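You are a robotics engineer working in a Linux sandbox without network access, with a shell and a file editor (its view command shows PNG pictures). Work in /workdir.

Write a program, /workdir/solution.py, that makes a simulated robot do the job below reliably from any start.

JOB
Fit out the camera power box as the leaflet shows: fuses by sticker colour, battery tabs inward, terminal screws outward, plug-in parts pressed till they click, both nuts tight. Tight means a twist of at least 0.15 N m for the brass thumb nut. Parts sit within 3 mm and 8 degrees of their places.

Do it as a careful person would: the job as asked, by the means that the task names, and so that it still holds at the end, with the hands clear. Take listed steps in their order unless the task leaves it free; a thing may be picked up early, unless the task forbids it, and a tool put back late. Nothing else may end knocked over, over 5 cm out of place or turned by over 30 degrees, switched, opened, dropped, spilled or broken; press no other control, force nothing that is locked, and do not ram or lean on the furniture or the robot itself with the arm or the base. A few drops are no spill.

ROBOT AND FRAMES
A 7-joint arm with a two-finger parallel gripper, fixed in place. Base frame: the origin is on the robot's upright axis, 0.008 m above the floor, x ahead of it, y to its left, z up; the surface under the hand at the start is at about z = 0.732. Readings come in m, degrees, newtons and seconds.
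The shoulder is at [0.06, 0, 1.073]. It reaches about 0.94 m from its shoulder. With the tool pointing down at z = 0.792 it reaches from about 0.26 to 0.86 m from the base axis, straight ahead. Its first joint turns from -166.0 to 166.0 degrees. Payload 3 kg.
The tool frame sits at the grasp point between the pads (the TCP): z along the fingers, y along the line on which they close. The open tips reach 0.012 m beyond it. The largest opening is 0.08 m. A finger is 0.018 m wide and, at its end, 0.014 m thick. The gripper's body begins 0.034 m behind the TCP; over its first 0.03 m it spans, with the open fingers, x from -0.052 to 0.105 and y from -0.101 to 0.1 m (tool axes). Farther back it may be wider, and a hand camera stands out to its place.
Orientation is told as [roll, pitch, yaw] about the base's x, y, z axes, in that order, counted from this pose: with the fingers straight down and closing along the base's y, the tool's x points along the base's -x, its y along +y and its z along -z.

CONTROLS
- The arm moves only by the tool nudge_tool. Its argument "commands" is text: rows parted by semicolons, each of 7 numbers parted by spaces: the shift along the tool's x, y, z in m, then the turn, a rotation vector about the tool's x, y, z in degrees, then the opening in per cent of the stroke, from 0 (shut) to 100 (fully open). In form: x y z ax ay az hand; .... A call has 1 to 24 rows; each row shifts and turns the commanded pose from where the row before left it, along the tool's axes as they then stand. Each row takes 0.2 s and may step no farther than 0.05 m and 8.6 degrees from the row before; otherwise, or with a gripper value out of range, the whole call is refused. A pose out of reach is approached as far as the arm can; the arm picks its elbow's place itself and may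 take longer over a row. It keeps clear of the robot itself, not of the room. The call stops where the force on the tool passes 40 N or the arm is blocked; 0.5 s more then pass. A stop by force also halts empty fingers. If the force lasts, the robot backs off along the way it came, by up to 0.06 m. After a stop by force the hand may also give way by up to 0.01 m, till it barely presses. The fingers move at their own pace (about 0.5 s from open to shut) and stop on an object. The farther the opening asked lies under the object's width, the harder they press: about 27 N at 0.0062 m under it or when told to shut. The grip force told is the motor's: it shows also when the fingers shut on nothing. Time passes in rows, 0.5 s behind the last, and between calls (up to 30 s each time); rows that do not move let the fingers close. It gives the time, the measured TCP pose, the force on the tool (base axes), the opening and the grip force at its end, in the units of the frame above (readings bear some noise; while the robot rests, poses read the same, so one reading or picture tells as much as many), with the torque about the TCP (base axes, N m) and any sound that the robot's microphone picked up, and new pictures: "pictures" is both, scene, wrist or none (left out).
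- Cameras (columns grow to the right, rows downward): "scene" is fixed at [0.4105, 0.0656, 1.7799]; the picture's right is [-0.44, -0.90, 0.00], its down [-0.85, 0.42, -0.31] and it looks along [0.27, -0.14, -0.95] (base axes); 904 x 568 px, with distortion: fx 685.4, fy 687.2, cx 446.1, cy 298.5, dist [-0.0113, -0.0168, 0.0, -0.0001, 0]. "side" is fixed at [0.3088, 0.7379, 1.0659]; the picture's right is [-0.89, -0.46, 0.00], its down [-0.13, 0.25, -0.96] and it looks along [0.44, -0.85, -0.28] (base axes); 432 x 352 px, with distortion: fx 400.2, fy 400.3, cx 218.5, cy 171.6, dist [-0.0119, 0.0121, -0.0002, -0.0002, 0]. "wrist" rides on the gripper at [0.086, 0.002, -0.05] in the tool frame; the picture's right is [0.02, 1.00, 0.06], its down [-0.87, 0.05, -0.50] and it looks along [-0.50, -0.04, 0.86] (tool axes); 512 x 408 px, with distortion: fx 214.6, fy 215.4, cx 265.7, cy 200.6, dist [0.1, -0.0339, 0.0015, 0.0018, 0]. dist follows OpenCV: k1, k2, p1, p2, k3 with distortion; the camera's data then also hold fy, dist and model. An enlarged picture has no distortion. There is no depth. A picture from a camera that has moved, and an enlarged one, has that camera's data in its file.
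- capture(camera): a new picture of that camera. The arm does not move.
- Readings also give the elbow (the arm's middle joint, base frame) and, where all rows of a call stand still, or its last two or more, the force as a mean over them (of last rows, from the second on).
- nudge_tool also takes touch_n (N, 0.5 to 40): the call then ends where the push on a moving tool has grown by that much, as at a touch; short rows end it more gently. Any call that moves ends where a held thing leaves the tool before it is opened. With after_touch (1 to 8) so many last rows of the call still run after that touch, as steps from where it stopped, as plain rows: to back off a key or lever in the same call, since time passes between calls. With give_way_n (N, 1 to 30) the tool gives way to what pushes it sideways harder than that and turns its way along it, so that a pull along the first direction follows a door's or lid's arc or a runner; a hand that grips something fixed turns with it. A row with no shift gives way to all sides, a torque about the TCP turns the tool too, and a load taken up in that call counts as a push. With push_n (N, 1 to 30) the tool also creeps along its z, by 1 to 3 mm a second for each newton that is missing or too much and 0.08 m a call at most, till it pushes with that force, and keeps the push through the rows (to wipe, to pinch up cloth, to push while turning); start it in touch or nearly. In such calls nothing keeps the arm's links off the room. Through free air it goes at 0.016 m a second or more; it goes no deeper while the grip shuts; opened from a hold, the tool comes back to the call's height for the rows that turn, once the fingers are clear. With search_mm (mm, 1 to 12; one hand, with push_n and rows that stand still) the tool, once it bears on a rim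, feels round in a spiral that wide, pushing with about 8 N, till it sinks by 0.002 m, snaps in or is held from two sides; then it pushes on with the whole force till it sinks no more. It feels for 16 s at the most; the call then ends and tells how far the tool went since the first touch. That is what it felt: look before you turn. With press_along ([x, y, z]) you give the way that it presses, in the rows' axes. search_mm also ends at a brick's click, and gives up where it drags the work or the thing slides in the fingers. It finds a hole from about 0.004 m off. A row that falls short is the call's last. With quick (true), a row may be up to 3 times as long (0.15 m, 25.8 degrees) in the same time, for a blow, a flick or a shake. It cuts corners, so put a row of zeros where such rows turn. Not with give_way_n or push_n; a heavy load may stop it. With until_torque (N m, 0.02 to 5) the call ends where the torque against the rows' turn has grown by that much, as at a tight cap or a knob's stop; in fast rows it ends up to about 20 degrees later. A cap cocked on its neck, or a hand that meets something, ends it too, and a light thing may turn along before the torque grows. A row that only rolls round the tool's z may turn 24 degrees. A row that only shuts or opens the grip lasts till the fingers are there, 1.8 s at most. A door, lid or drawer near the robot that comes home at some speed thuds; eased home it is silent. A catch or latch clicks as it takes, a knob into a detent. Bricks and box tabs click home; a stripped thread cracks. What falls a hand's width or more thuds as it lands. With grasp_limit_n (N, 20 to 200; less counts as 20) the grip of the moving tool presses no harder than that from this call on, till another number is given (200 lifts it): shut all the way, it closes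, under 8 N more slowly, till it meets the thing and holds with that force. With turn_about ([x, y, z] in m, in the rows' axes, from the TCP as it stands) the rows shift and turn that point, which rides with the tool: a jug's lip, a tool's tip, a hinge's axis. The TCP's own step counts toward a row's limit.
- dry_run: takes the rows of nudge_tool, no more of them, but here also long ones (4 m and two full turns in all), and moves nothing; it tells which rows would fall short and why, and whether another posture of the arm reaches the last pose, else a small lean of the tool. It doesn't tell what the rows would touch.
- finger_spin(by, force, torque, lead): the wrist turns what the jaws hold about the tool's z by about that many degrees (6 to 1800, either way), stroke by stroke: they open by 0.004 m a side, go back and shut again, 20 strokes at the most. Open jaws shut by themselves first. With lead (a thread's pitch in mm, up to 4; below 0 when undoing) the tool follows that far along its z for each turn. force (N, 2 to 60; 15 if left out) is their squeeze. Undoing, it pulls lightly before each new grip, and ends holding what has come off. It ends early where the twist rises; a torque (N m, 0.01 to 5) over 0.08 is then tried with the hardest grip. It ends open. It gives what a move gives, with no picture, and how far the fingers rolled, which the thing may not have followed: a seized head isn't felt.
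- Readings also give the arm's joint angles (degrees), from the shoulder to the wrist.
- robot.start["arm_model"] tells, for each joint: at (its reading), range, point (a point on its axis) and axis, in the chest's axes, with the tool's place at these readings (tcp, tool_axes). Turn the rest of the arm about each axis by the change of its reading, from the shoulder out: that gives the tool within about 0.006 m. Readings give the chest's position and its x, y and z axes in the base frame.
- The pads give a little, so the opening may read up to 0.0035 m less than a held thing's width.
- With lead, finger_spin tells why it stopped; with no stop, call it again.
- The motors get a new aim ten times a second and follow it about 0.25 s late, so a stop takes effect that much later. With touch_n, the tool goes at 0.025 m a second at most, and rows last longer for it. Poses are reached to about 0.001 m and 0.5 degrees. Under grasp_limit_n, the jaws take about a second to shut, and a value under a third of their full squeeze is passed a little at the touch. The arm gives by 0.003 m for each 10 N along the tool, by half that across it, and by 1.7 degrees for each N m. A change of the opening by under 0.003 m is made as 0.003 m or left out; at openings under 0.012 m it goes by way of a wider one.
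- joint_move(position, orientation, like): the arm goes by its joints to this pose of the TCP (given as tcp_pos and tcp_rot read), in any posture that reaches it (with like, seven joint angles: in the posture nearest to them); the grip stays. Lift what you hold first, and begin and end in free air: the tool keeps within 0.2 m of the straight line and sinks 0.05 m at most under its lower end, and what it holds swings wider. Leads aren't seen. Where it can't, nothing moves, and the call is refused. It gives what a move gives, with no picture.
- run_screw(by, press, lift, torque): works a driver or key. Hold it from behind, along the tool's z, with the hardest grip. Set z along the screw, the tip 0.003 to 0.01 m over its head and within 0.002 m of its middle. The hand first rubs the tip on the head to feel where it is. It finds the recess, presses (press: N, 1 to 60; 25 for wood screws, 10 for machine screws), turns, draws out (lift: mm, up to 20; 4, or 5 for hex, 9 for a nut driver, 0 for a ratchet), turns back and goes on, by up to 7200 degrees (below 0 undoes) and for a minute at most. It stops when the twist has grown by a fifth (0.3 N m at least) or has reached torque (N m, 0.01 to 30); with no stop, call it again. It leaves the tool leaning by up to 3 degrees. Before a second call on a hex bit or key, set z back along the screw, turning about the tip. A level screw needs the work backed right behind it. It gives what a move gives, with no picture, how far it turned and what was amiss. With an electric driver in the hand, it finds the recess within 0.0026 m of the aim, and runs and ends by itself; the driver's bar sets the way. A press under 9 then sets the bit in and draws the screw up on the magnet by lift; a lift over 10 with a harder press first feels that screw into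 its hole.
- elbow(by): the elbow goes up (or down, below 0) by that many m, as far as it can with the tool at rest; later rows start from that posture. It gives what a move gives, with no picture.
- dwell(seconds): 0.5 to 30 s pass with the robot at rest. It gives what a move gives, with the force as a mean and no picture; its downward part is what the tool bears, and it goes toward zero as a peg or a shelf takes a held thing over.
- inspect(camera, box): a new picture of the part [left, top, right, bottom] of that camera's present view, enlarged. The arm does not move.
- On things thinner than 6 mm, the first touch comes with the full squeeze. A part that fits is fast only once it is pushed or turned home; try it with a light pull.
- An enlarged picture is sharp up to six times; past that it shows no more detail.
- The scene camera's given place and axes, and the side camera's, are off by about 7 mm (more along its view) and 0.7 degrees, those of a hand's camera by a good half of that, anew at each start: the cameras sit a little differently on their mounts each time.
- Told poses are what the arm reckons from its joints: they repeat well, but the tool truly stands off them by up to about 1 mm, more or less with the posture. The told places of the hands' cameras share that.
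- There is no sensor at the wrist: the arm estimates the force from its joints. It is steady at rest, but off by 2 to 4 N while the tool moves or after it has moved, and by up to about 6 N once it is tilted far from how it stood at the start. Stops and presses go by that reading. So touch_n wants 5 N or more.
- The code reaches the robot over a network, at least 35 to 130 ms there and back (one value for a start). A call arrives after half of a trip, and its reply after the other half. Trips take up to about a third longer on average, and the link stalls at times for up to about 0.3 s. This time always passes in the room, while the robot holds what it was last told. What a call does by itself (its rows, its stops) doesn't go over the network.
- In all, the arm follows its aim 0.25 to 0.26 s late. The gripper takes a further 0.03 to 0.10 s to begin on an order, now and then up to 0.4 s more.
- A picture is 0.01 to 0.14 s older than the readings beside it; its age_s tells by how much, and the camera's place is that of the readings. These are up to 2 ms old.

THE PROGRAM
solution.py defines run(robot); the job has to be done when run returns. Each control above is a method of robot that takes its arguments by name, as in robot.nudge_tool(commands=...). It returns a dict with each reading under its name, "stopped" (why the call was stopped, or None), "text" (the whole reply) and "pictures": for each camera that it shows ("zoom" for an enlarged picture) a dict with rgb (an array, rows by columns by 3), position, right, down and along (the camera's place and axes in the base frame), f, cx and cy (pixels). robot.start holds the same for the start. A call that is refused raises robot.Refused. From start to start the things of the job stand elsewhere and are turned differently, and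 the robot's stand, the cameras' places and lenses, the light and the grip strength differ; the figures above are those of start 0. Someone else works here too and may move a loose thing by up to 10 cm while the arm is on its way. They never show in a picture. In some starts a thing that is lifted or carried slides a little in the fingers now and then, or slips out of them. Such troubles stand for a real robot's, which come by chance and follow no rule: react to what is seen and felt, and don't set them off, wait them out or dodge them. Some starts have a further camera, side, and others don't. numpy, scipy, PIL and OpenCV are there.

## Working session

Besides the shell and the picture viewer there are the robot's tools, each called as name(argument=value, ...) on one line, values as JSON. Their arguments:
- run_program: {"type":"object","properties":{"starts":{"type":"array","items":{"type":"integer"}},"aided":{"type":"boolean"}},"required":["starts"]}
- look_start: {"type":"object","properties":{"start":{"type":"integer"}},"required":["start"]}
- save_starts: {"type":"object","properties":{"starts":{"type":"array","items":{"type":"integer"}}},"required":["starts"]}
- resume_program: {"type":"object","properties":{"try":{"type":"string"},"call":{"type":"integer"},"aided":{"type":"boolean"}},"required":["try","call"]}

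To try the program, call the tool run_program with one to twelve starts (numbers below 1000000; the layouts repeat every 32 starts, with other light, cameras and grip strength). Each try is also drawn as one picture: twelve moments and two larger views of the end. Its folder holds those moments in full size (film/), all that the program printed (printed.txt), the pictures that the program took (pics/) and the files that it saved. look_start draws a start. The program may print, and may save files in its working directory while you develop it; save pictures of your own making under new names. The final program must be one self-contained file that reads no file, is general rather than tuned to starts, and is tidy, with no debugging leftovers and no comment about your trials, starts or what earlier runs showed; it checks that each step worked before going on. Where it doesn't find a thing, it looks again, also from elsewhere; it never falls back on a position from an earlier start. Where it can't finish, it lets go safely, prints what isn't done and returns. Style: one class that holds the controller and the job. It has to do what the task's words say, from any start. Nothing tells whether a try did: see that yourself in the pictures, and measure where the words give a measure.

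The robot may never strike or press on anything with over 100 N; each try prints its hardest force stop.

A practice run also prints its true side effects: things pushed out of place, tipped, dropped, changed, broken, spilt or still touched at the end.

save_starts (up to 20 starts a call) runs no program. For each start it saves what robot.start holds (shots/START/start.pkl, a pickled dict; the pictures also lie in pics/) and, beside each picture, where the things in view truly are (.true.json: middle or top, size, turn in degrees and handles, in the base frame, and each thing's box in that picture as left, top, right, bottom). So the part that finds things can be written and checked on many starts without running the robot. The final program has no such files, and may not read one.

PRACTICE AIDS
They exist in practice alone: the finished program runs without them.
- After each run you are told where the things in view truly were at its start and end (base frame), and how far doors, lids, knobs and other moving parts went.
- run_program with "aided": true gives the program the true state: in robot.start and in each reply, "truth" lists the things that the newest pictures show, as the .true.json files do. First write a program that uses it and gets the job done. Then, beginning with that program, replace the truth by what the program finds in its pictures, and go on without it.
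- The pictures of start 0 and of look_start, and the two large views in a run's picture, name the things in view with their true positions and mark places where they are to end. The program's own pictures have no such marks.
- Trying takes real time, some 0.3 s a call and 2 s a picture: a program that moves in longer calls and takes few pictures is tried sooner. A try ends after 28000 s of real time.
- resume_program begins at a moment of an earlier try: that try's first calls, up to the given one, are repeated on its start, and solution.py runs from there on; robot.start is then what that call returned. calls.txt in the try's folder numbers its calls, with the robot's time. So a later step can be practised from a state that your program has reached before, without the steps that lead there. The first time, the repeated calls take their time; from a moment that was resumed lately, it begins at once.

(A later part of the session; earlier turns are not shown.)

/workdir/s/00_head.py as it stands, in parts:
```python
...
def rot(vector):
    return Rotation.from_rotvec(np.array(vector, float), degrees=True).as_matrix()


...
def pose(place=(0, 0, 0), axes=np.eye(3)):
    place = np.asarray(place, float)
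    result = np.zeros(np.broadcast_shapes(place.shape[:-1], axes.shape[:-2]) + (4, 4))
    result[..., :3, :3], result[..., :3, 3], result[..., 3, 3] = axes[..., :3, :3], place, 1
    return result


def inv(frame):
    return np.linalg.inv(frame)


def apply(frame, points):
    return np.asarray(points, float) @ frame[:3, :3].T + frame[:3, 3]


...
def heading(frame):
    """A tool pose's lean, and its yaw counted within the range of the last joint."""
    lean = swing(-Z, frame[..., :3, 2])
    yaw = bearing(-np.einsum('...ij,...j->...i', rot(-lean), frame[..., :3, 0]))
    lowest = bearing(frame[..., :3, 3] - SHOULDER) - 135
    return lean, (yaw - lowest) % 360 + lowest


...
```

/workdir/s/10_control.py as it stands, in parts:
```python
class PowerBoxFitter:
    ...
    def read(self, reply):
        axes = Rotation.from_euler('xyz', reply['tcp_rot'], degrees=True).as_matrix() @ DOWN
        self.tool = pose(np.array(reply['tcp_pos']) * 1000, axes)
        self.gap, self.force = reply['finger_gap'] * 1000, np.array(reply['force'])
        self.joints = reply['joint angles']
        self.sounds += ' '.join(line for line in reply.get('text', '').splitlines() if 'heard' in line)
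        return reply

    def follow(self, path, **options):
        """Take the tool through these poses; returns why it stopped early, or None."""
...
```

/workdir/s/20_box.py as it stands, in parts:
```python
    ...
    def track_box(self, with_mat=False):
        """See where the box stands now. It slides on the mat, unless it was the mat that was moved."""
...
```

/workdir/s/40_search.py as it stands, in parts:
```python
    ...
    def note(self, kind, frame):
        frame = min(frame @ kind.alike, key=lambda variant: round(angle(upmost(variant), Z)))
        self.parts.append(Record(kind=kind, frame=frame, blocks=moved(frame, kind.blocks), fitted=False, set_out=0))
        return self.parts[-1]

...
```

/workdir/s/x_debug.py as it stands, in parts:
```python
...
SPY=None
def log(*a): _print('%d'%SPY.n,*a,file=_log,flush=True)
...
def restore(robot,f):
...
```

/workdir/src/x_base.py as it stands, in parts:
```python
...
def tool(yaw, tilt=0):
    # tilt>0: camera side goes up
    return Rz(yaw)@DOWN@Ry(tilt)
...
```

run_program(starts=[64,65,67,68,69,70,71,72,73,74,75,76])

```text
start 64: the program ran to its end; ended at 2596 s after 1824 calls; force stops 0; side effects: psu nut1 was dropped, not set down; psu nut0 was turned back after it was tightened; picture: runs/049_start64/film.png
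truly, at the start (base frame, m): stand-by battery middle [0.741, -0.416, 0.766], turned 170.0 degrees; battery strap middle [0.628, -0.403, 0.753], turned 87.0 degrees; orange fuse middle [0.733, 0.228, 0.744], turned -131.0 degrees; terminal block middle [0.54, 0.314, 0.739], turned 101.0 degrees; purple fuse middle [0.777, 0.293, 0.741], turned 87.0 degrees; terminal block middle [0.508, 0.102, 0.739], turned 22.0 degrees; red fuse middle [0.668, 0.18, 0.744], turned 140.0 degrees; terminal block middle [0.65, 0.278, 0.749], turned 37.0 degrees; red fuse middle [0.685, 0.082, 0.752], turned -94.0 degrees; terminal block middle [0.575, 0.277, 0.749], turned -84.0 degrees; orange fuse middle [0.737, 0.262, 0.744], turned 152.0 degrees; terminal block middle [0.648, 0.097, 0.749], turned 129.0 degrees; purple fuse middle [0.732, 0.185, 0.744], turned 154.0 degrees; terminal block middle [0.59, 0.212, 0.749], turned 50.0 degrees; relay middle [0.685, -0.301, 0.755], turned 40.0 degrees; supply module middle [0.821, 0.094, 0.756], turned 173.0 degrees
truly, at the end (base frame, m): stand-by battery middle [0.421, -0.335, 0.766], turned -158.0 degrees; battery strap middle [0.418, -0.334, 0.795], turned 22.0 degrees; orange fuse middle [0.733, 0.228, 0.743], turned -131.0 degrees; terminal block middle [0.54, 0.314, 0.739], turned 101.0 degrees; purple fuse middle [0.777, 0.293, 0.741], turned 89.0 degrees; terminal block middle [0.508, 0.102, 0.739], turned 22.0 degrees; red fuse middle [0.668, 0.18, 0.743], turned 140.0 degrees; terminal block middle [0.65, 0.278, 0.748], turned 37.0 degrees; red fuse middle [0.685, 0.082, 0.751], turned -94.0 degrees; terminal block middle [0.575, 0.277, 0.748], turned -84.0 degrees; orange fuse middle [0.737, 0.262, 0.743], turned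 152.0 degrees; terminal block middle [0.648, 0.097, 0.748], turned 129.0 degrees; purple fuse middle [0.732, 0.185, 0.743], turned 154.0 degrees; terminal block middle [0.59, 0.212, 0.748], turned 50.0 degrees; relay middle [0.571, -0.351, 0.754], turned 167.0 degrees; supply module middle [0.565, -0.278, 0.761], turned 21.0 degrees
Trying again: the supply slipped out of the fingers
Trying again: the hand met something on its way down
Trying again: the nut slipped out of the fingers
Trying again: the nut is no longer where it was
Trying again: the nut is no longer where it was
Trying again: no nut was found
Trying again: no nut was found
Trying again: no nut was found
Trying again: no nut was found
Trying again: no nut was found
Trying again: no nut was found
Trying again: no nut was found
Trying again: no nut was found
Not done: nut, nut, relay, orange fuse, purple fuse, red fuse, red fuse, orange fuse, purple fuse, terminal, terminal, terminal, terminal, terminal, terminal, tightening a nut, tightening a nut.

start 65: the program ran to its end; ended at 2198 s after 1069 calls; force stops 0; side effects: none; picture: runs/049_start65/film.png
truly, at the start (base frame, m): stand-by battery middle [0.758, 0.395, 0.783], turned 81.0 degrees; battery strap middle [0.658, 0.307, 0.769], turned 114.0 degrees; orange fuse middle [0.238, 0.795, 0.76], turned -145.0 degrees; terminal block middle [0.214, 0.584, 0.765], turned -5.0 degrees; purple fuse middle [0.152, 0.817, 0.751], turned 107.0 degrees; terminal block middle [0.251, 0.672, 0.765], turned -128.0 degrees; red fuse middle [0.3, 0.685, 0.769], turned -44.0 degrees; terminal block middle [0.179, 0.56, 0.756], turned -57.0 degrees; red fuse middle [0.325, 0.661, 0.769], turned -44.0 degrees; terminal block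 middle [0.272, 0.629, 0.765], turned 90.0 degrees; orange fuse middle [0.291, 0.66, 0.76], turned 66.0 degrees; terminal block middle [0.115, 0.794, 0.756], turned -105.0 degrees; purple fuse middle [0.199, 0.752, 0.76], turned -163.0 degrees; terminal block middle [0.112, 0.621, 0.756], turned -155.0 degrees; relay middle [0.541, 0.327, 0.771], turned -112.0 degrees; supply module middle [0.335, 0.825, 0.772], turned -35.0 degrees
truly, at the end (base frame, m): stand-by battery middle [0.555, 0.53, 0.786], turned -45.0 degrees; battery strap middle [0.556, 0.53, 0.814], turned 135.0 degrees; orange fuse middle [0.465, 0.521, 0.784], turned -45.0 degrees; terminal block middle [0.368, 0.559, 0.783], turned -44.0 degrees; purple fuse middle [0.397, 0.588, 0.784], turned -45.0 degrees; terminal block middle [0.345, 0.581, 0.783], turned -45.0 degrees; red fuse middle [0.419, 0.566, 0.784], turned -45.0 degrees; terminal block middle [0.413, 0.514, 0.783], turned -45.0 degrees; red fuse middle [0.442, 0.543, 0.784], turned -45.0 degrees; terminal block middle [0.459, 0.469, 0.783], turned -45.0 degrees; orange fuse middle [0.374, 0.61, 0.784], turned -44.0 degrees; terminal block middle [0.436, 0.491, 0.783], turned -44.0 degrees; purple fuse middle [0.488, 0.498, 0.784], turned -45.0 degrees; terminal block middle [0.39, 0.536, 0.783], turned -45.0 degrees; relay middle [0.517, 0.439, 0.784], turned -135.0 degrees; supply module middle [0.448, 0.636, 0.776], turned -45.0 degrees
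Trying again: no way was found to take the terminal
The power box is fitted out.

start 67: the program ran to its end; ended at 2363 s after 1188 calls; force stops 0; side effects: none; picture: runs/049_start67/film.png
truly, at the start (base frame, m): stand-by battery middle [0.745, -0.456, 0.767], turned 64.0 degrees; battery strap middle [0.666, -0.5, 0.754], turned 82.0 degrees; orange fuse middle [0.683, 0.176, 0.745], turned 32.0 degrees; terminal block middle [0.536, 0.093, 0.74], turned 83.0 degrees; purple fuse middle [0.829, 0.206, 0.735], turned 111.0 degrees; terminal block middle [0.628, 0.04, 0.75], turned 162.0 degrees; red fuse middle [0.734, 0.039, 0.745], turned 179.0 degrees; terminal block middle [0.634, 0.107, 0.75], turned 114.0 degrees; red fuse middle [0.706, 0.092, 0.745], turned -47.0 degrees; terminal block middle [0.569, 0.032, 0.75], turned 82.0 degrees; orange fuse middle [0.684, 0.037, 0.753], turned -92.0 degrees; terminal block middle [0.5, 0.091, 0.74], turned -105.0 degrees; purple fuse middle [0.658, -0.046, 0.745], turned -163.0 degrees; terminal block middle [0.632, 0.202, 0.741], turned -39.0 degrees; relay middle [0.571, -0.436, 0.756], turned -155.0 degrees; supply module middle [0.814, 0.042, 0.757], turned 74.0 degrees
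truly, at the end (base frame, m): stand-by battery middle [0.743, -0.293, 0.771], turned -92.0 degrees; battery strap middle [0.744, -0.294, 0.799], turned 88.0 degrees; orange fuse middle [0.674, -0.233, 0.768], turned -92.0 degrees; terminal block middle [0.631, -0.264, 0.768], turned -92.0 degrees; purple fuse middle [0.673, -0.266, 0.768], turned -92.0 degrees; terminal block middle [0.633, -0.2, 0.768], turned -92.0 degrees; red fuse middle [0.676, -0.169, 0.768], turned -92.0 degrees; terminal block middle [0.634, -0.167, 0.768], turned -92.0 degrees; red fuse middle [0.675, -0.201, 0.769], turned -92.0 degrees; terminal block middle [0.636, -0.103, 0.768], turned -92.0 degrees; orange fuse middle [0.678, -0.104, 0.768], turned -92.0 degrees; terminal block middle [0.632, -0.232, 0.768], turned -91.0 degrees; purple fuse middle [0.677, -0.136, 0.768], turned 88.0 degrees; terminal block middle [0.635, -0.135, 0.768], turned -92.0 degrees; relay middle [0.649, -0.328, 0.77], turned 179.0 degrees; supply module middle [0.747, -0.141, 0.761], turned 88.0 degrees
Trying again: the purple fuse slipped out of the fingers
Trying again: the purple fuse did not follow the fingers
Trying again: the terminal slipped out of the fingers
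The power box is fitted out.

start 68: the program ran to its end; ended at 2137 s after 1037 calls; force stops 0; side effects: none; picture: runs/049_start68/film.png
truly, at the start (base frame, m): stand-by battery middle [0.818, 0.365, 0.777], turned 64.0 degrees; battery strap middle [0.735, 0.241, 0.764], turned 129.0 degrees; orange fuse middle [0.417, 0.595, 0.754], turned -113.0 degrees; terminal block middle [0.151, 0.675, 0.752], turned 142.0 degrees; purple fuse middle [0.275, 0.763, 0.754], turned -97.0 degrees; terminal block middle [0.29, 0.594, 0.759], turned 72.0 degrees; red fuse middle [0.392, 0.647, 0.763], turned -47.0 degrees; terminal block middle [0.275, 0.729, 0.759], turned 66.0 degrees; red fuse middle [0.392, 0.757, 0.754], turned -156.0 degrees; terminal block middle [0.224, 0.722, 0.759], turned -83.0 degrees; orange fuse middle [0.367, 0.673, 0.763], turned -47.0 degrees; terminal block middle [0.221, 0.685, 0.759], turned -105.0 degrees; purple fuse middle [0.318, 0.75, 0.754], turned -179.0 degrees; terminal block middle [0.3, 0.671, 0.759], turned 18.0 degrees; relay middle [0.666, 0.21, 0.766], turned -85.0 degrees; supply module middle [0.469, 0.738, 0.767], turned -139.0 degrees
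truly, at the end (base frame, m): stand-by battery middle [0.655, 0.473, 0.781], turned -46.0 degrees; battery strap middle [0.655, 0.474, 0.811], turned 133.0 degrees; orange fuse middle [0.56, 0.467, 0.778], turned -47.0 degrees; terminal block middle [0.551, 0.413, 0.778], turned -47.0 degrees; purple fuse middle [0.491, 0.541, 0.778], turned -47.0 degrees; terminal block middle [0.459, 0.511, 0.778], turned -47.0 degrees; red fuse middle [0.514, 0.516, 0.778], turned -47.0 degrees; terminal block middle [0.482, 0.486, 0.778], turned -47.0 degrees; red fuse middle [0.537, 0.492, 0.779], turned -47.0 degrees; terminal block middle [0.505, 0.462, 0.778], turned -47.0 degrees; orange fuse middle [0.467, 0.565, 0.778], turned -47.0 degrees; terminal block middle [0.528, 0.437, 0.778], turned -47.0 degrees; purple fuse middle [0.583, 0.443, 0.779], turned -47.0 degrees; terminal block middle [0.436, 0.535, 0.778], turned -47.0 degrees; relay middle [0.612, 0.379, 0.78], turned -46.0 degrees; supply module middle [0.546, 0.589, 0.771], turned 133.0 degrees
Trying again: no way was found to take the purple fuse
The power box is fitted out.

start 69: the program ran to its end; ended at 2484 s after 1190 calls; force stops 0; side effects: none; picture: runs/049_start69/film.png
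truly, at the start (base frame, m): stand-by battery middle [0.797, 0.373, 0.781], turned 132.0 degrees; battery strap middle [0.752, 0.287, 0.767], turned 124.0 degrees; orange fuse middle [0.291, 0.686, 0.766], turned -39.0 degrees; terminal block middle [0.266, 0.54, 0.762], turned 71.0 degrees; purple fuse middle [0.19, 0.753, 0.747], turned 40.0 degrees; terminal block middle [0.164, 0.727, 0.753], turned 106.0 degrees; red fuse middle [0.319, 0.716, 0.757], turned 162.0 degrees; terminal block middle [0.18, 0.692, 0.762], turned -52.0 degrees; red fuse middle [0.372, 0.656, 0.757], turned 43.0 degrees; terminal block middle [0.206, 0.607, 0.762], turned -92.0 degrees; orange fuse middle [0.342, 0.688, 0.757], turned -138.0 degrees; terminal block middle [0.322, 0.515, 0.762], turned 64.0 degrees; purple fuse middle [0.36, 0.598, 0.757], turned -20.0 degrees; terminal block middle [0.142, 0.65, 0.762], turned 43.0 degrees; relay middle [0.625, 0.285, 0.769], turned 8.0 degrees; supply module middle [0.411, 0.763, 0.77], turned -116.0 degrees
truly, at the end (base frame, m): stand-by battery middle [0.631, 0.504, 0.785], turned -39.0 degrees; battery strap middle [0.631, 0.504, 0.814], turned 141.0 degrees; orange fuse middle [0.433, 0.569, 0.782], turned -39.0 degrees; terminal block middle [0.432, 0.514, 0.781], turned -39.0 degrees; purple fuse middle [0.564, 0.463, 0.782], turned -39.0 degrees; terminal block middle [0.537, 0.429, 0.781], turned -39.0 degrees; red fuse middle [0.512, 0.505, 0.782], turned 141.0 degrees; terminal block middle [0.458, 0.493, 0.781], turned -39.0 degrees; red fuse middle [0.486, 0.527, 0.782], turned -39.0 degrees; terminal block middle [0.511, 0.451, 0.781], turned -39.0 degrees; orange fuse middle [0.538, 0.485, 0.782], turned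 -39.0 degrees; terminal block middle [0.406, 0.535, 0.781], turned -39.0 degrees; purple fuse middle [0.46, 0.548, 0.782], turned -39.0 degrees; terminal block middle [0.484, 0.472, 0.781], turned -39.0 degrees; relay middle [0.601, 0.404, 0.783], turned 51.0 degrees; supply module middle [0.508, 0.603, 0.774], turned -39.0 degrees
Trying again: the battery slipped out of the fingers
Trying again: the terminal slipped out of the fingers
Trying again: the terminal slipped out of the fingers
Trying again: no way was found to take the terminal
The power box is fitted out.

start 70: the program ran to its end; ended at 2137 s after 1023 calls; force stops 0; side effects: none; picture: runs/049_start70/film.png
truly, at the start (base frame, m): stand-by battery middle [0.707, -0.345, 0.776], turned 16.0 degrees; battery strap middle [0.616, -0.369, 0.763], turned 95.0 degrees; orange fuse middle [0.745, 0.245, 0.753], turned 17.0 degrees; terminal block middle [0.52, 0.216, 0.748], turned 29.0 degrees; purple fuse middle [0.785, 0.323, 0.743], turned 169.0 degrees; terminal block middle [0.622, 0.124, 0.758], turned 141.0 degrees; red fuse middle [0.678, 0.177, 0.753], turned -125.0 degrees; terminal block middle [0.538, 0.32, 0.748], turned -119.0 degrees; red fuse middle [0.72, 0.18, 0.753], turned 19.0 degrees; terminal block middle [0.567, 0.153, 0.758], turned -48.0 degrees; orange fuse middle [0.704, 0.139, 0.753], turned -82.0 degrees; terminal block middle [0.659, 0.332, 0.749], turned 51.0 degrees; purple fuse middle [0.708, 0.321, 0.743], turned 122.0 degrees; terminal block middle [0.495, 0.127, 0.748], turned -125.0 degrees; relay middle [0.536, -0.318, 0.765], turned -22.0 degrees; supply module middle [0.794, 0.163, 0.765], turned -51.0 degrees
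truly, at the end (base frame, m): stand-by battery middle [0.719, -0.183, 0.78], turned -96.0 degrees; battery strap middle [0.72, -0.185, 0.809], turned 84.0 degrees; orange fuse middle [0.654, -0.117, 0.777], turned -96.0 degrees; terminal block middle [0.608, -0.145, 0.777], turned -95.0 degrees; purple fuse middle [0.665, -0.018, 0.777], turned -96.0 degrees; terminal block middle [0.625, 0.02, 0.777], turned -96.0 degrees; red fuse middle [0.658, -0.084, 0.777], turned 84.0 degrees; terminal block middle [0.611, -0.112, 0.777], turned -96.0 degrees; red fuse middle [0.661, -0.051, 0.777], turned -96.0 degrees; terminal block middle [0.622, -0.013, 0.777], turned -96.0 degrees; orange fuse middle [0.668, 0.015, 0.778], turned -96.0 degrees; terminal block middle [0.615, -0.079, 0.777], turned -96.0 degrees; purple fuse middle [0.65, -0.15, 0.777], turned -96.0 degrees; terminal block middle [0.618, -0.046, 0.777], turned -96.0 degrees; relay middle [0.621, -0.213, 0.778], turned -6.0 degrees; supply module middle [0.736, -0.029, 0.769], turned -96.0 degrees
The power box is fitted out.

start 71: the program ran to its end; ended at 1822 s after 833 calls; force stops 0; side effects: none; picture: runs/049_start71/film.png
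truly, at the start (base frame, m): stand-by battery middle [0.79, -0.388, 0.778], turned 123.0 degrees; battery strap middle [0.683, -0.368, 0.764], turned -83.0 degrees; orange fuse middle [0.661, 0.247, 0.755], turned 116.0 degrees; terminal block middle [0.595, 0.094, 0.76], turned 82.0 degrees; purple fuse middle [0.677, 0.278, 0.755], turned -138.0 degrees; terminal block middle [0.563, 0.263, 0.76], turned 171.0 degrees; red fuse middle [0.694, 0.155, 0.755], turned 168.0 degrees; terminal block middle [0.574, 0.31, 0.76], turned 24.0 degrees; red fuse middle [0.639, 0.114, 0.763], turned -83.0 degrees; terminal block middle [0.483, 0.306, 0.76], turned 75.0 degrees; orange fuse middle [0.63, 0.187, 0.763], turned -83.0 degrees; terminal block middle [0.52, 0.113, 0.76], turned 66.0 degrees; purple fuse middle [0.634, 0.28, 0.755], turned -160.0 degrees; terminal block middle [0.47, 0.202, 0.75], turned -73.0 degrees; relay middle [0.569, -0.271, 0.766], turned 52.0 degrees; supply module middle [0.754, 0.21, 0.767], turned -17.0 degrees
truly, at the end (base frame, m): stand-by battery middle [0.742, -0.145, 0.782], turned -83.0 degrees; battery strap middle [0.743, -0.145, 0.811], turned -83.0 degrees; orange fuse middle [0.662, -0.093, 0.779], turned -83.0 degrees; terminal block middle [0.602, 0.035, 0.779], turned -83.0 degrees; purple fuse middle [0.65, 0.007, 0.779], turned 97.0 degrees; terminal block middle [0.615, -0.065, 0.779], turned -83.0 degrees; red fuse middle [0.658, -0.06, 0.779], turned -83.0 degrees; terminal block middle [0.611, -0.032, 0.779], turned -83.0 degrees; red fuse middle [0.654, -0.026, 0.779], turned -83.0 degrees; terminal block middle [0.619, -0.098, 0.779], turned -83.0 degrees; orange fuse middle [0.645, 0.04, 0.779], turned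 -83.0 degrees; terminal block middle [0.606, 0.002, 0.779], turned -83.0 degrees; purple fuse middle [0.666, -0.127, 0.779], turned -83.0 degrees; terminal block middle [0.623, -0.132, 0.779], turned -83.0 degrees; relay middle [0.651, -0.195, 0.78], turned 7.0 degrees; supply module middle [0.722, 0.013, 0.772], turned -83.0 degrees
The power box is fitted out.

start 72: the program ran to its end; ended at 1926 s after 893 calls; force stops 1, the hardest at 40 N; side effects: none; picture: runs/049_start72/film.png
truly, at the start (base frame, m): stand-by battery middle [0.763, -0.338, 0.778], turned -134.0 degrees; battery strap middle [0.689, -0.361, 0.764], turned 105.0 degrees; orange fuse middle [0.675, 0.242, 0.764], turned 92.0 degrees; terminal block middle [0.546, 0.207, 0.76], turned 60.0 degrees; purple fuse middle [0.655, 0.336, 0.755], turned -28.0 degrees; terminal block middle [0.509, 0.349, 0.75], turned 81.0 degrees; red fuse middle [0.677, 0.173, 0.762], turned 91.0 degrees; terminal block middle [0.559, 0.124, 0.76], turned 64.0 degrees; red fuse middle [0.664, 0.106, 0.755], turned 134.0 degrees; terminal block middle [0.564, 0.33, 0.76], turned -77.0 degrees; orange fuse middle [0.704, 0.245, 0.755], turned -180.0 degrees; terminal block middle [0.624, 0.295, 0.76], turned -65.0 degrees; purple fuse middle [0.697, 0.329, 0.755], turned -138.0 degrees; terminal block middle [0.629, 0.151, 0.76], turned 91.0 degrees; relay middle [0.619, -0.282, 0.766], turned -64.0 degrees; supply module middle [0.811, 0.211, 0.767], turned 4.0 degrees
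truly, at the end (base frame, m): stand-by battery middle [0.766, -0.14, 0.782], turned -87.0 degrees; battery strap middle [0.766, -0.14, 0.812], turned 93.0 degrees; orange fuse middle [0.682, 0.053, 0.779], turned 93.0 degrees; terminal block middle [0.646, -0.119, 0.779], turned -87.0 degrees; purple fuse middle [0.69, -0.117, 0.779], turned -87.0 degrees; terminal block middle [0.645, -0.085, 0.779], turned -87.0 degrees; red fuse middle [0.686, -0.015, 0.779], turned 93.0 degrees; terminal block middle [0.64, 0.017, 0.779], turned -88.0 degrees; red fuse middle [0.687, -0.049, 0.779], turned -87.0 degrees; terminal block middle [0.643, -0.051, 0.779], turned -87.0 degrees; orange fuse middle [0.688, -0.083, 0.779], turned -87.0 degrees; terminal block middle [0.642, -0.017, 0.779], turned -88.0 degrees; purple fuse middle [0.684, 0.019, 0.779], turned -87.0 degrees; terminal block middle [0.639, 0.051, 0.779], turned -87.0 degrees; relay middle [0.67, -0.184, 0.78], turned -87.0 degrees; supply module middle [0.758, 0.02, 0.771], turned -87.0 degrees
Trying again: the red fuse is no longer where it was
The power box is fitted out.

start 73: the program ran to its end; ended at 2063 s after 992 calls; force stops 0; side effects: none; picture: runs/049_start73/film.png
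truly, at the start (base frame, m): stand-by battery middle [0.82, 0.295, 0.769], turned 52.0 degrees; battery strap middle [0.805, 0.206, 0.755], turned 132.0 degrees; orange fuse middle [0.398, 0.635, 0.754], turned -45.0 degrees; terminal block middle [0.208, 0.63, 0.741], turned -68.0 degrees; purple fuse middle [0.41, 0.713, 0.746], turned -114.0 degrees; terminal block middle [0.273, 0.614, 0.751], turned 16.0 degrees; red fuse middle [0.447, 0.585, 0.754], turned -45.0 degrees; terminal block middle [0.355, 0.626, 0.751], turned -34.0 degrees; red fuse middle [0.452, 0.622, 0.746], turned 114.0 degrees; terminal block middle [0.36, 0.522, 0.751], turned 72.0 degrees; orange fuse middle [0.456, 0.542, 0.746], turned -19.0 degrees; terminal block middle [0.327, 0.559, 0.751], turned 65.0 degrees; purple fuse middle [0.4, 0.589, 0.746], turned -131.0 degrees; terminal block middle [0.344, 0.469, 0.741], turned -89.0 degrees; relay middle [0.678, 0.229, 0.757], turned -87.0 degrees; supply module middle [0.489, 0.665, 0.758], turned -44.0 degrees
truly, at the end (base frame, m): stand-by battery middle [0.704, 0.422, 0.772], turned -46.0 degrees; battery strap middle [0.704, 0.422, 0.801], turned 135.0 degrees; orange fuse middle [0.521, 0.507, 0.77], turned -45.0 degrees; terminal block middle [0.582, 0.385, 0.769], turned -45.0 degrees; purple fuse middle [0.635, 0.391, 0.77], turned -45.0 degrees; terminal block middle [0.559, 0.408, 0.769], turned -45.0 degrees; red fuse middle [0.566, 0.46, 0.77], turned -45.0 degrees; terminal block middle [0.537, 0.431, 0.769], turned -45.0 degrees; red fuse middle [0.589, 0.437, 0.77], turned -46.0 degrees; terminal block middle [0.491, 0.477, 0.769], turned -45.0 degrees; orange fuse middle [0.612, 0.414, 0.77], turned -45.0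 degrees; terminal block middle [0.605, 0.361, 0.769], turned -45.0 degrees; purple fuse middle [0.544, 0.483, 0.77], turned -45.0 degrees; terminal block middle [0.514, 0.454, 0.769], turned -46.0 degrees; relay middle [0.664, 0.33, 0.771], turned -135.0 degrees; supply module middle [0.596, 0.531, 0.762], turned -45.0 degrees
Trying again: the red fuse slipped out of the fingers
Trying again: the purple fuse slipped out of the fingers
The power box is fitted out.

start 74: the program ran to its end; ended at 1923 s after 953 calls; force stops 0; side effects: none; picture: runs/049_start74/film.png
truly, at the start (base frame, m): stand-by battery middle [0.821, -0.389, 0.769], turned 172.0 degrees; battery strap middle [0.708, -0.359, 0.755], turned -108.0 degrees; orange fuse middle [0.723, 0.268, 0.745], turned 87.0 degrees; terminal block middle [0.708, 0.159, 0.75], turned 158.0 degrees; purple fuse middle [0.749, 0.299, 0.754], turned -93.0 degrees; terminal block middle [0.685, 0.115, 0.75], turned 0.0 degrees; red fuse middle [0.741, 0.155, 0.754], turned 89.0 degrees; terminal block middle [0.638, 0.35, 0.744], turned 132.0 degrees; red fuse middle [0.739, 0.119, 0.754], turned -93.0 degrees; terminal block middle [0.585, 0.152, 0.741], turned 67.0 degrees; orange fuse middle [0.822, 0.269, 0.745], turned -99.0 degrees; terminal block middle [0.686, 0.226, 0.75], turned -171.0 degrees; purple fuse middle [0.797, 0.326, 0.745], turned -26.0 degrees; terminal block middle [0.639, 0.257, 0.75], turned -43.0 degrees; relay middle [0.728, -0.259, 0.757], turned 172.0 degrees; supply module middle [0.874, 0.189, 0.758], turned -71.0 degrees
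truly, at the end (base frame, m): stand-by battery middle [0.794, -0.151, 0.772], turned -93.0 degrees; battery strap middle [0.795, -0.151, 0.801], turned -93.0 degrees; orange fuse middle [0.725, -0.087, 0.77], turned -93.0 degrees; terminal block middle [0.69, 0.048, 0.769], turned -93.0 degrees; purple fuse middle [0.731, 0.012, 0.77], turned -93.0 degrees; terminal block middle [0.688, 0.015, 0.769], turned -93.0 degrees; red fuse middle [0.729, -0.021, 0.769], turned 87.0 degrees; terminal block middle [0.682, -0.085, 0.769], turned -93.0 degrees; red fuse middle [0.727, -0.054, 0.769], turned -93.0 degrees; terminal block middle [0.684, -0.052, 0.769], turned -93.0 degrees; orange fuse middle [0.733, 0.045, 0.769], turned -93.0 degrees; terminal block middle [0.686, -0.018, 0.769], turned -93.0 degrees; purple fuse middle [0.723, -0.12, 0.769], turned -93.0 degrees; terminal block middle [0.68, -0.118, 0.769], turned -93.0 degrees; relay middle [0.697, -0.184, 0.771], turned -94.0 degrees; supply module middle [0.803, 0.005, 0.762], turned -94.0 degrees
The power box is fitted out.

start 75: the program ran to its end; ended at 1930 s after 898 calls; force stops 1, the hardest at 40 N; side effects: none; picture: runs/049_start75/film.png
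truly, at the start (base frame, m): stand-by battery middle [0.742, -0.319, 0.771], turned 37.0 degrees; battery strap middle [0.666, -0.331, 0.757], turned 104.0 degrees; orange fuse middle [0.601, 0.258, 0.756], turned -84.0 degrees; terminal block middle [0.476, 0.331, 0.753], turned 26.0 degrees; purple fuse middle [0.642, 0.288, 0.748], turned 166.0 degrees; terminal block middle [0.557, 0.204, 0.753], turned 87.0 degrees; red fuse middle [0.592, 0.203, 0.748], turned -104.0 degrees; terminal block middle [0.551, 0.268, 0.753], turned 15.0 degrees; red fuse middle [0.613, 0.149, 0.756], turned -84.0 degrees; terminal block middle [0.543, 0.338, 0.753], turned 162.0 degrees; orange fuse middle [0.605, 0.222, 0.756], turned -84.0 degrees; terminal block middle [0.425, 0.241, 0.743], turned -105.0 degrees; purple fuse middle [0.63, 0.347, 0.748], turned -23.0 degrees; terminal block middle [0.464, 0.365, 0.743], turned 24.0 degrees; relay middle [0.575, -0.299, 0.759], turned 129.0 degrees; supply module middle [0.756, 0.253, 0.76], turned 75.0 degrees
truly, at the end (base frame, m): stand-by battery middle [0.712, -0.111, 0.775], turned -84.0 degrees; battery strap middle [0.713, -0.112, 0.804], turned 96.0 degrees; orange fuse middle [0.632, -0.059, 0.772], turned -84.0 degrees; terminal block middle [0.589, -0.064, 0.772], turned -84.0 degrees; purple fuse middle [0.636, -0.093, 0.772], turned 97.0 degrees; terminal block middle [0.575, 0.07, 0.772], turned -84.0 degrees; red fuse middle [0.629, -0.026, 0.772], turned -83.0 degrees; terminal block middle [0.582, 0.003, 0.772], turned -84.0 degrees; red fuse middle [0.625, 0.008, 0.772], turned -84.0 degrees; terminal block middle [0.578, 0.037, 0.772], turned -84.0 degrees; orange fuse middle [0.618, 0.075, 0.772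], turned -84.0 degrees; terminal block middle [0.593, -0.097, 0.772], turned -84.0 degrees; purple fuse middle [0.622, 0.041, 0.772], turned -84.0 degrees; terminal block middle [0.585, -0.03, 0.772], turned -84.0 degrees; relay middle [0.62, -0.161, 0.773], turned 96.0 degrees; supply module middle [0.695, 0.046, 0.764], turned 96.0 degrees
Trying again: the nut did not go in
Trying again: the terminal slipped out of the fingers
The power box is fitted out.

start 76: the program ran to its end; ended at 2066 s after 968 calls; force stops 0; side effects: none; picture: runs/049_start76/film.png
truly, at the start (base frame, m): stand-by battery middle [0.726, -0.437, 0.777], turned -106.0 degrees; battery strap middle [0.659, -0.42, 0.763], turned -90.0 degrees; orange fuse middle [0.669, 0.18, 0.762], turned -90.0 degrees; terminal block middle [0.566, 0.21, 0.758], turned 164.0 degrees; purple fuse middle [0.65, 0.267, 0.753], turned -108.0 degrees; terminal block middle [0.535, 0.142, 0.758], turned 84.0 degrees; red fuse middle [0.67, 0.106, 0.762], turned -90.0 degrees; terminal block middle [0.643, 0.149, 0.758], turned -19.0 degrees; red fuse middle [0.67, 0.069, 0.762], turned -90.0 degrees; terminal block middle [0.546, 0.106, 0.758], turned 116.0 degrees; orange fuse middle [0.711, 0.216, 0.753], turned 150.0 degrees; terminal block middle [0.5, 0.175, 0.748], turned 69.0 degrees; purple fuse middle [0.703, 0.114, 0.753], turned -111.0 degrees; terminal block middle [0.605, 0.276, 0.758], turned 42.0 degrees; relay middle [0.617, -0.332, 0.765], turned -74.0 degrees; supply module middle [0.784, 0.154, 0.766], turned -2.0 degrees
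truly, at the end (base frame, m): stand-by battery middle [0.744, -0.202, 0.78], turned -89.0 degrees; battery strap middle [0.745, -0.202, 0.81], turned -90.0 degrees; orange fuse middle [0.669, -0.006, 0.778], turned -90.0 degrees; terminal block middle [0.625, -0.074, 0.777], turned -89.0 degrees; purple fuse middle [0.67, -0.176, 0.777], turned -90.0 degrees; terminal block middle [0.625, -0.108, 0.777], turned -90.0 degrees; red fuse middle [0.67, -0.108, 0.778], turned -90.0 degrees; terminal block middle [0.626, -0.176, 0.777], turned -89.0 degrees; red fuse middle [0.669, -0.074, 0.777], turned -90.0 degrees; terminal block middle [0.625, -0.006, 0.777], turned -89.0 degrees; orange fuse middle [0.67, -0.142, 0.778], turned 90.0 degrees; terminal block middle [0.626, -0.142, 0.777], turned -89.0 degrees; purple fuse middle [0.669, -0.04, 0.777], turned -90.0 degrees; terminal block middle [0.625, -0.04, 0.777], turned -90.0 degrees; relay middle [0.647, -0.243, 0.779], turned -90.0 degrees; supply module middle [0.743, -0.042, 0.77], turned -89.0 degrees
Trying again: the fingers did not take the battery
Trying again: the nut slipped out of the fingers
Trying again: the terminal slipped out of the fingers
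The power box is fitted out.
```

```bash
cd /workdir; awk '$1>=225 && $1<=560' runs/049_start64/log.txt | cut -c1-190 | head -90
```

```text
226   feel_in True calls 6 [0.  0.3 1.8] [-0.6  0.3  3.1]
232   study [112.  96.  17.] battery 0.66 up [0.0, 0.0, 1.0] moved [-0.3 -0.1 -1.6] 1
232   DONE battery [-0.2  0.1  0.2] 0.7
236   BOX [0.1, -0.15] -0.0 0.80
242   study [346.  -3.  -3.] strap 0.81 up [-0.0, 0.0, 1.0] moved [-0.1 -0.2  0.2] 0
242 MOVE strap [346.  -4.  -3.] seat t0/r0>t0/r-0 cy o8,8 [112.  95.  45.] t=386
254   feel_in True calls 6 [0.6 0.3 0. ] [-1.6  0.5  4.6]
260   study [113.  96.  45.] strap 0.69 up [0.0, 0.0, 1.0] moved [-0.   0.  -0.1] 0
260   DONE strap [ 0.6  0.3 -0. ] 0.1
264   BOX [-0.12, 0.34] 0.0 0.79
268   study [300. -84.  -4.] nut 0.73 up [-0.0, 0.0, 1.0] moved [-0.1 -0.  -0. ] 1
268 MOVE nut [300. -84.  -4.] seat t-0/r-0>t-0/r-0 cx o8,8 [51. 95. 60.] t=425
277   feel_in True calls 4 [ 0.9  0.  -1.2] [ 0.6 -0.6  0.9]
278     spin 900 ['900.0'] []
280     spin 900 ['674.0'] []
284   study [51. 95. 60.] nut 0.63 up [0.0, -0.0, 1.0] moved [-0.9 11.1  1.8] 9
288   study [ 50. 107.  62.] nut 0.63 up [0.0, -0.0, 1.0] moved [ 0.  -0.4 -0.6] 7
288   NOT SEATED nut [-0.8 10.7  1.2] 2.5
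288 MOVE nut [ 50. 106.  61.] seat t0/r0>t0/r0 cy o8,8 [51. 95. 60.] t=597
295 !! Trying again: the hand met something on its way down
303   BOX [-6.31, -4.28] -4.21 0.00
303 search
309   study [236.  48.  -1.] relay 0.00 
309   study [312. 285. -16.] 
313   study [117. -77.  -8.] relay 0.00 
317   study [123. -89.  -8.] relay 0.00 
319   study [292. 282. -16.] 
323   study [298. -69.  -8.] relay 0.79 up [-1.0, 0.0, -0.0]
331 search end, missing []
335   BOX [-11.79, -10.47] -0.53 0.01
339   study [ 422. -115.   -5.] nut 0.70 up [0.0, -0.0, 1.0] moved [ 0.1 -0.1  1.2] 8
339 MOVE nut [ 422. -115.   -3.] seat t-0/r0>t-0/r-0 cx o8,8 [51. 95. 60.] t=669
345     >> stopped in row 4: the held thing left the tool; the commanded pose is now the measured one
345 !! Trying again: the nut slipped out of the fingers
349   BOX [4.13, -7.7] -4.75 0.01
349 search
355   study [ 425. -114.   -8.] nut 0.73 up [-0.02, 0.01, 1.0]
365 search end, missing []
369   BOX [4.02, -6.42] 0.57 0.01
373   study [ 268. -170.   67.] nut 0.00 
377   study [ 268. -170.   67.] nut 0.00 
377 !! Trying again: the nut is no longer where it was
381   BOX [4.23, -10.98] -0.06 0.00
381 search
387   study [ 269. -167.  -16.] nut 0.00 
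391   study [114. -82.  -8.] nut 0.30 
397   study [126. -87.  -8.] nut 0.24 
401   study [ 322. -138.  -16.] nut 0.00 
405   study [ 179. -197.  -16.] nut 0.25 
409   study [ 185. -210.  -16.] nut 0.25 
413   study [292. 282. -16.] 
425   study [ 261. -115.   -8.] nut 0.00 
429   study [ 177. -209.  -16.] nut 0.00 
435   study [ 231. -169.  -16.] nut 0.00 
441   study [119. -80.  -8.] nut 0.20 
451   study [ 182. -136.  -16.] nut 0.00 
463   study [-160.   23.    1.] red fuse 0.70 up [-0.0, -0.0, 1.0] moved [ 0.4  0.2 -0.3] 0
476   study [ 283. -202.  -16.] nut 0.00 
480   study [ 175. -213.  -16.] nut 0.25 
486   study [ 354. -165.  -16.] nut 0.00 
492   study [ 360. -222.  -16.] nut 0.00 
496   study [ 347. -217.  -16.] nut 0.00 
500   study [ 371. -220.  -16.] nut 0.00 
504   study [ 367. -231.  -16.] nut 0.00 
508   study [126. -95.  -8.] nut 0.28 
510   study [314. 314. -16.] 
514   study [296. 273. -16.] nut 0.00 
522   study [-259.    1.  -12.] red fuse 0.78 up [-0.0, -1.0, -0.0] moved [ 0.4 -0.   0.7] 0
522 search end, missing ['nut']
526   BOX [3.0, -6.54] 3.73 0.00
530   study [ 422. -115.   -4.] nut 0.72 up [0.0, -0.0, 1.0] moved [-0.4 -0.   0.4] 2
530 MOVE nut [ 421. -115.   -3.] seat t0/r-0>t0/r0 cx o8,8 [51. 95. 60.] t=910
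541   feel_in True calls 6 [ 0.1  0.6 -0.6] [2.2 0.8 0.8]
542     spin 900 ['130.0'] ['stopped: the grip shut on nothing']
543     spin 900 ['0.0'] ['stopped: the jaws are shut, and hold nothing']
547   study [51. 95. 60.] nut 0.00 
551   study [51. 95. 60.] nut 0.00 
551 !! Trying again: the nut is no longer where it was
555   BOX [-1.77, -6.02] -3.75 0.01
555 search
```

View /workdir/runs/049_start64/film.png

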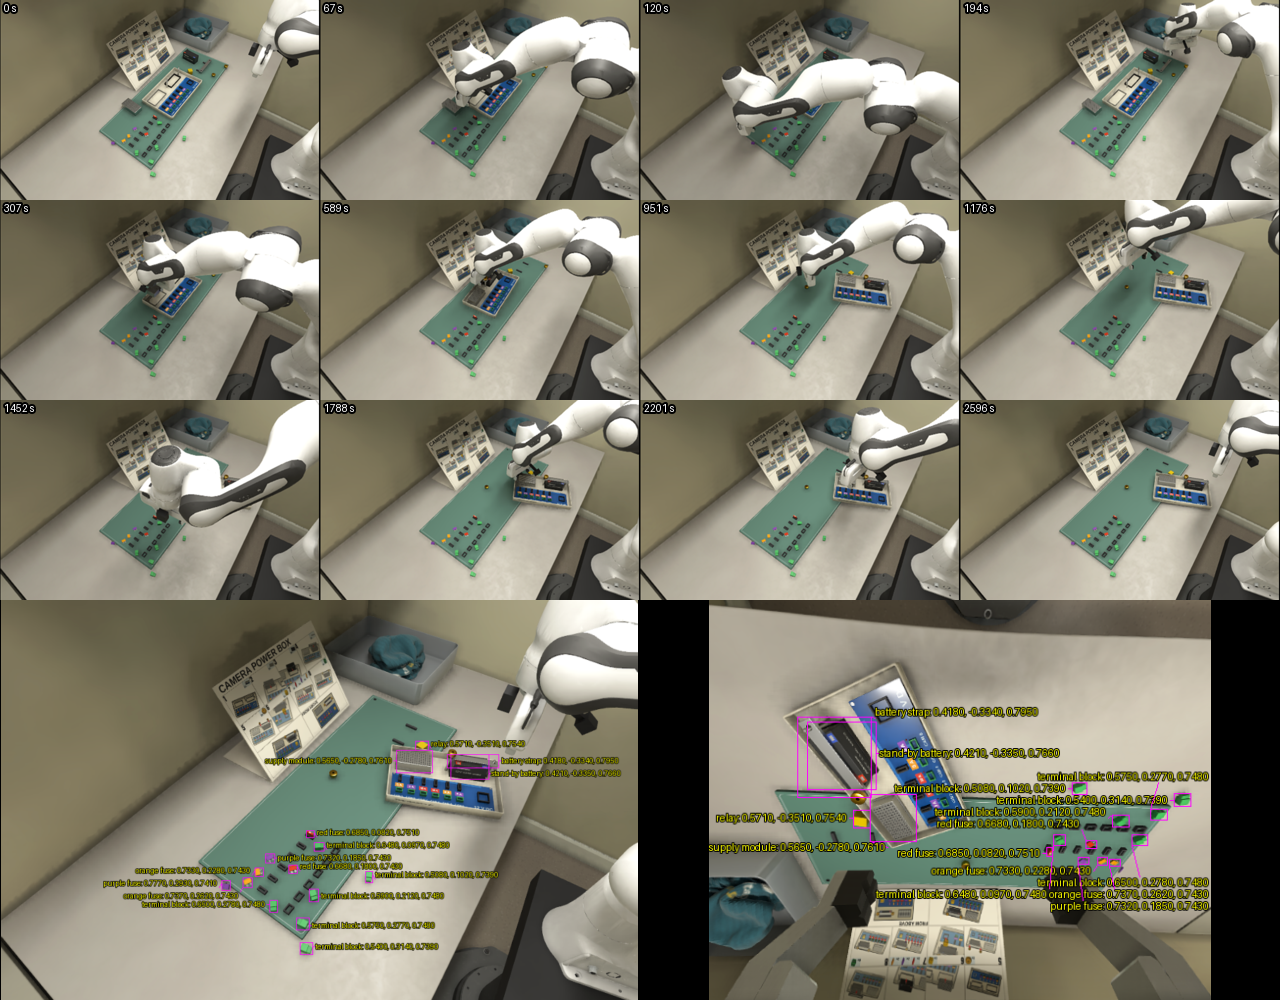

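```bash
cd /workdir && ls runs/049_start64/02*state.pkl; sed -n '276,284p' runs/049_start64/calls.txt; grep -h -E "spin 900" runs/04[389]*/log.txt runs/03[567]*/log.txt | awk '{print $4,$5,$6,$7}' | sort | uniq -c; grep -h -A3 -E "spin 900" runs/04[389]*/log.txt | grep -o "moved.*" | tr '\n' ' ' | sed 's/moved//g'; cat > s/x_t.py <<'E'
def run(robot):
    j=restore(robot,'/workdir/runs/049_start64/0260_state.pkl'); j.aim=j.tool.copy(); j.opening=0
    st=j.groups[3][0]
    def show(): log(apply(inv(st.seat),j.tool[:3,3]),heading(j.tool),j.force@j.box[:3,:3],j.gap,np.round(j.joints))
    show()
    for i in range(2):
        r=j.read(SPY.finger_spin(by=900,force=15,torque=.2,lead=1.0)); log(r['text'][-330:]); show()
        j.aim, j.opening = j.tool.copy(), j.gap
        j.follow([j.aim @ pose(axes=rot(-Z * back)) for back in np.arange(8, j.joints[6] - 50, 8)]); show()
    j.note(st.kind,st.seat); j.track_box()
E
./mk s/x_t.py
```

```text
runs/049_start64/0207_state.pkl
runs/049_start64/0232_state.pkl
runs/049_start64/0260_state.pkl
276 440.0 s nudge_tool
277 442.2 s nudge_tool
278 499.4 s finger_spin
279 500.4 s nudge_tool
280 588.5 s finger_spin
281 590.3 s nudge_tool
282 590.3 s inspect
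283 591.9 s nudge_tool
284 591.9 s inspect
      1 ['0.0'] ['stopped: the jaws
      1 ['130.0'] ['stopped: the grip
      1 ['674.0'] []  
    143 ['900.0'] []  
 [-0.2  0.2  1.4] 8  [ 0.2 -0.1  1.3] 2  [-0.2 -0.1  1.1] 7  [ 0.5 -0.5  1. ] 13  [0.  0.1 1.1] 2  [ 0.7 -0.2  1.3] 13  [-0.2  0.2  0.3] 14  [0.1 0.1 0.5] 15  [0.  0.1 1.4] 8  [ 0.7 -0.5  1.3] 14  [-0.6 -0.1  2.6] 1  [ 0.  -0.2  3. ] 12  [-0.3  0.6  1.2] 0  [ 0.4 -0.6  1.3] 15  [-0.3 -0.2  0.1] 2  [ 0.1 -0.2  1. ] 3  [-0.1  0.1  0.5] 13  [-0.1  0.1  0.6] 1  [-0.2  0.5  0.2] 5  [ 0.  -0.1  0.1] 5  [0.1 0.1 1.6] 6  [ 0.  -0.2  1.5] 2  [ 0.1 -0.1  2.1] 2  [0.2 0.1 2.6] 8  [-0.9 11.1  1.8] 9  [ 0.  -0.4 -0.6] 7  [-0.2  0.1  0.7] 14  [-0.1 -0.4  0.7] 11  [0.1 0.2 0.9] 10  [-0.  -0.6  0.9] 1  [0.1 0.3 0.4] 14  [0.3 0.1 0.6] 1  [0.2 0.1 0.7] 1  [ 0.4 -0.6  0.5] 11  [-0.2  0.6  2.1] 4  [0.2 0.3 1.7] 6  [0.2 0.2 0.9] 11  [ 0.  -0.1  1.3] 3  [-0.2 -0.2  0.4] 14  [-0.1 -0.3  0.5] 5  [0.  0.2 1.9] 5  [ 0.4 -0.   1.9] 1  [ 0.5 -0.4  0.1] 9  [ 0.5 -0.4  0.4] 0  [-0.   0.2  1.2] 14  [ 0.2 -0.2  1.6] 1  [-0.1  0.2  1.8] 0  [0.2 0.5 1.2] 14 1891 solution.py
```

resume_program(try="049_start64", call=277)

```text
start 64: the program ran to its end; ended at 567 s after 8 calls; force stops 0; side effects: none; picture: runs/050_start64/film.png
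truly, at the start (base frame, m): stand-by battery middle [0.741, -0.416, 0.766], turned 170.0 degrees; battery strap middle [0.628, -0.403, 0.753], turned 87.0 degrees; orange fuse middle [0.733, 0.228, 0.744], turned -131.0 degrees; terminal block middle [0.54, 0.314, 0.739], turned 101.0 degrees; purple fuse middle [0.777, 0.293, 0.741], turned 87.0 degrees; terminal block middle [0.508, 0.102, 0.739], turned 22.0 degrees; red fuse middle [0.668, 0.18, 0.744], turned 140.0 degrees; terminal block middle [0.65, 0.278, 0.749], turned 37.0 degrees; red fuse middle [0.685, 0.082, 0.752], turned -94.0 degrees; terminal block middle [0.575, 0.277, 0.749], turned -84.0 degrees; orange fuse middle [0.737, 0.262, 0.744], turned 152.0 degrees; terminal block middle [0.648, 0.097, 0.749], turned 129.0 degrees; purple fuse middle [0.732, 0.185, 0.744], turned 154.0 degrees; terminal block middle [0.59, 0.212, 0.749], turned 50.0 degrees; relay middle [0.685, -0.301, 0.755], turned 40.0 degrees; supply module middle [0.821, 0.094, 0.756], turned 173.0 degrees
truly, at the end (base frame, m): stand-by battery middle [0.738, -0.184, 0.77], turned -93.0 degrees; battery strap middle [0.738, -0.185, 0.799], turned 86.0 degrees; orange fuse middle [0.733, 0.228, 0.744], turned -131.0 degrees; terminal block middle [0.54, 0.314, 0.739], turned 101.0 degrees; purple fuse middle [0.777, 0.293, 0.741], turned 87.0 degrees; terminal block middle [0.508, 0.102, 0.739], turned 22.0 degrees; red fuse middle [0.668, 0.18, 0.744], turned 140.0 degrees; terminal block middle [0.65, 0.278, 0.749], turned 37.0 degrees; red fuse middle [0.685, 0.082, 0.752], turned -94.0 degrees; terminal block middle [0.575, 0.277, 0.749], turned -84.0 degrees; orange fuse middle [0.737, 0.262, 0.744], turned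 152.0 degrees; terminal block middle [0.648, 0.097, 0.749], turned 129.0 degrees; purple fuse middle [0.732, 0.185, 0.744], turned 154.0 degrees; terminal block middle [0.59, 0.212, 0.749], turned 50.0 degrees; relay middle [0.685, -0.301, 0.755], turned 40.0 degrees; supply module middle [0.748, -0.03, 0.76], turned 86.0 degrees
```

```bash
cd /workdir && cat $(ls -dt runs/*/ | head -1)log.txt | cut -c1-200
```

```text
260 [ 0.5  0.2 11.2] (array([ 0., -0.,  0.]), np.float64(-93.6)) [0.6 0.6 0.9] 21.8 [ 14.  48. -29.  91.  28.  49.  67.]
261     spin 900 ['900.0'] []
261 3, 1.3]
mean force: [1.52, -0.34, 0.99]
torque: [-0.23, 0.43, -0.18]
finger_gap: 0.035
gripper_force: 0.1
joint angles: [6.8, 46.6, -20.3, 90.5, 19.8, 47.2, 72.8]
elbow: [0.3441, 0.005, 1.2341]
chest position: [0.0002, 0.0001, 1.073]
chest axes: [[1.0, 0.0, 0.0], [0.0, 1.0, 0.0], [0.0, 0.0, 1.0]]
fingers rolled: 900.0
strokes: 6
261 [0.6 0.3 5. ] (array([-0.1,  0.7,  0. ]), np.float64(-94.30122174691368)) [0.2 1.5 1.3] 35.0 [  7.  47. -20.  90.  20.  47.  73.]
262 [0.8 0.4 5.3] (array([-0.4,  0.5,  0. ]), np.float64(-77.80157081427032)) [-0.1  0.6  0.6] 35.0 [  4.  46. -17.  91.  17.  46.  58.]
263     spin 900 ['830.0'] []
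263  0.6]
mean force: [-0.45, 0.4, 0.61]
torque: [-0.37, 0.07, -0.25]
finger_gap: 0.0353
gripper_force: 0.0
joint angles: [11.8, 48.4, -26.5, 90.4, 26.3, 47.9, 115.4]
elbow: [0.347, 0.0218, 1.2272]
chest position: [0.0002, 0.0001, 1.073]
chest axes: [[1.0, 0.0, 0.0], [0.0, 1.0, 0.0], [0.0, 0.0, 1.0]]
fingers rolled: 830.0
strokes: 7
263 [0.8 0.  2.5] (array([-0.2,  0.4,  0. ]), np.float64(-140.40043633519286)) [-0.3 -0.5  0.6] 35.3 [ 12.  48. -26.  90.  26.  48. 115.]
264 [0.7 0.1 2.6] (array([-0.4,  0.1,  0. ]), np.float64(-76.1006981352452)) [0.5 0.8 1.5] 35.3 [  2.  46. -15.  92.  14.  45.  58.]
268   BOX [0.16, -0.01] 0.05 0.80
```

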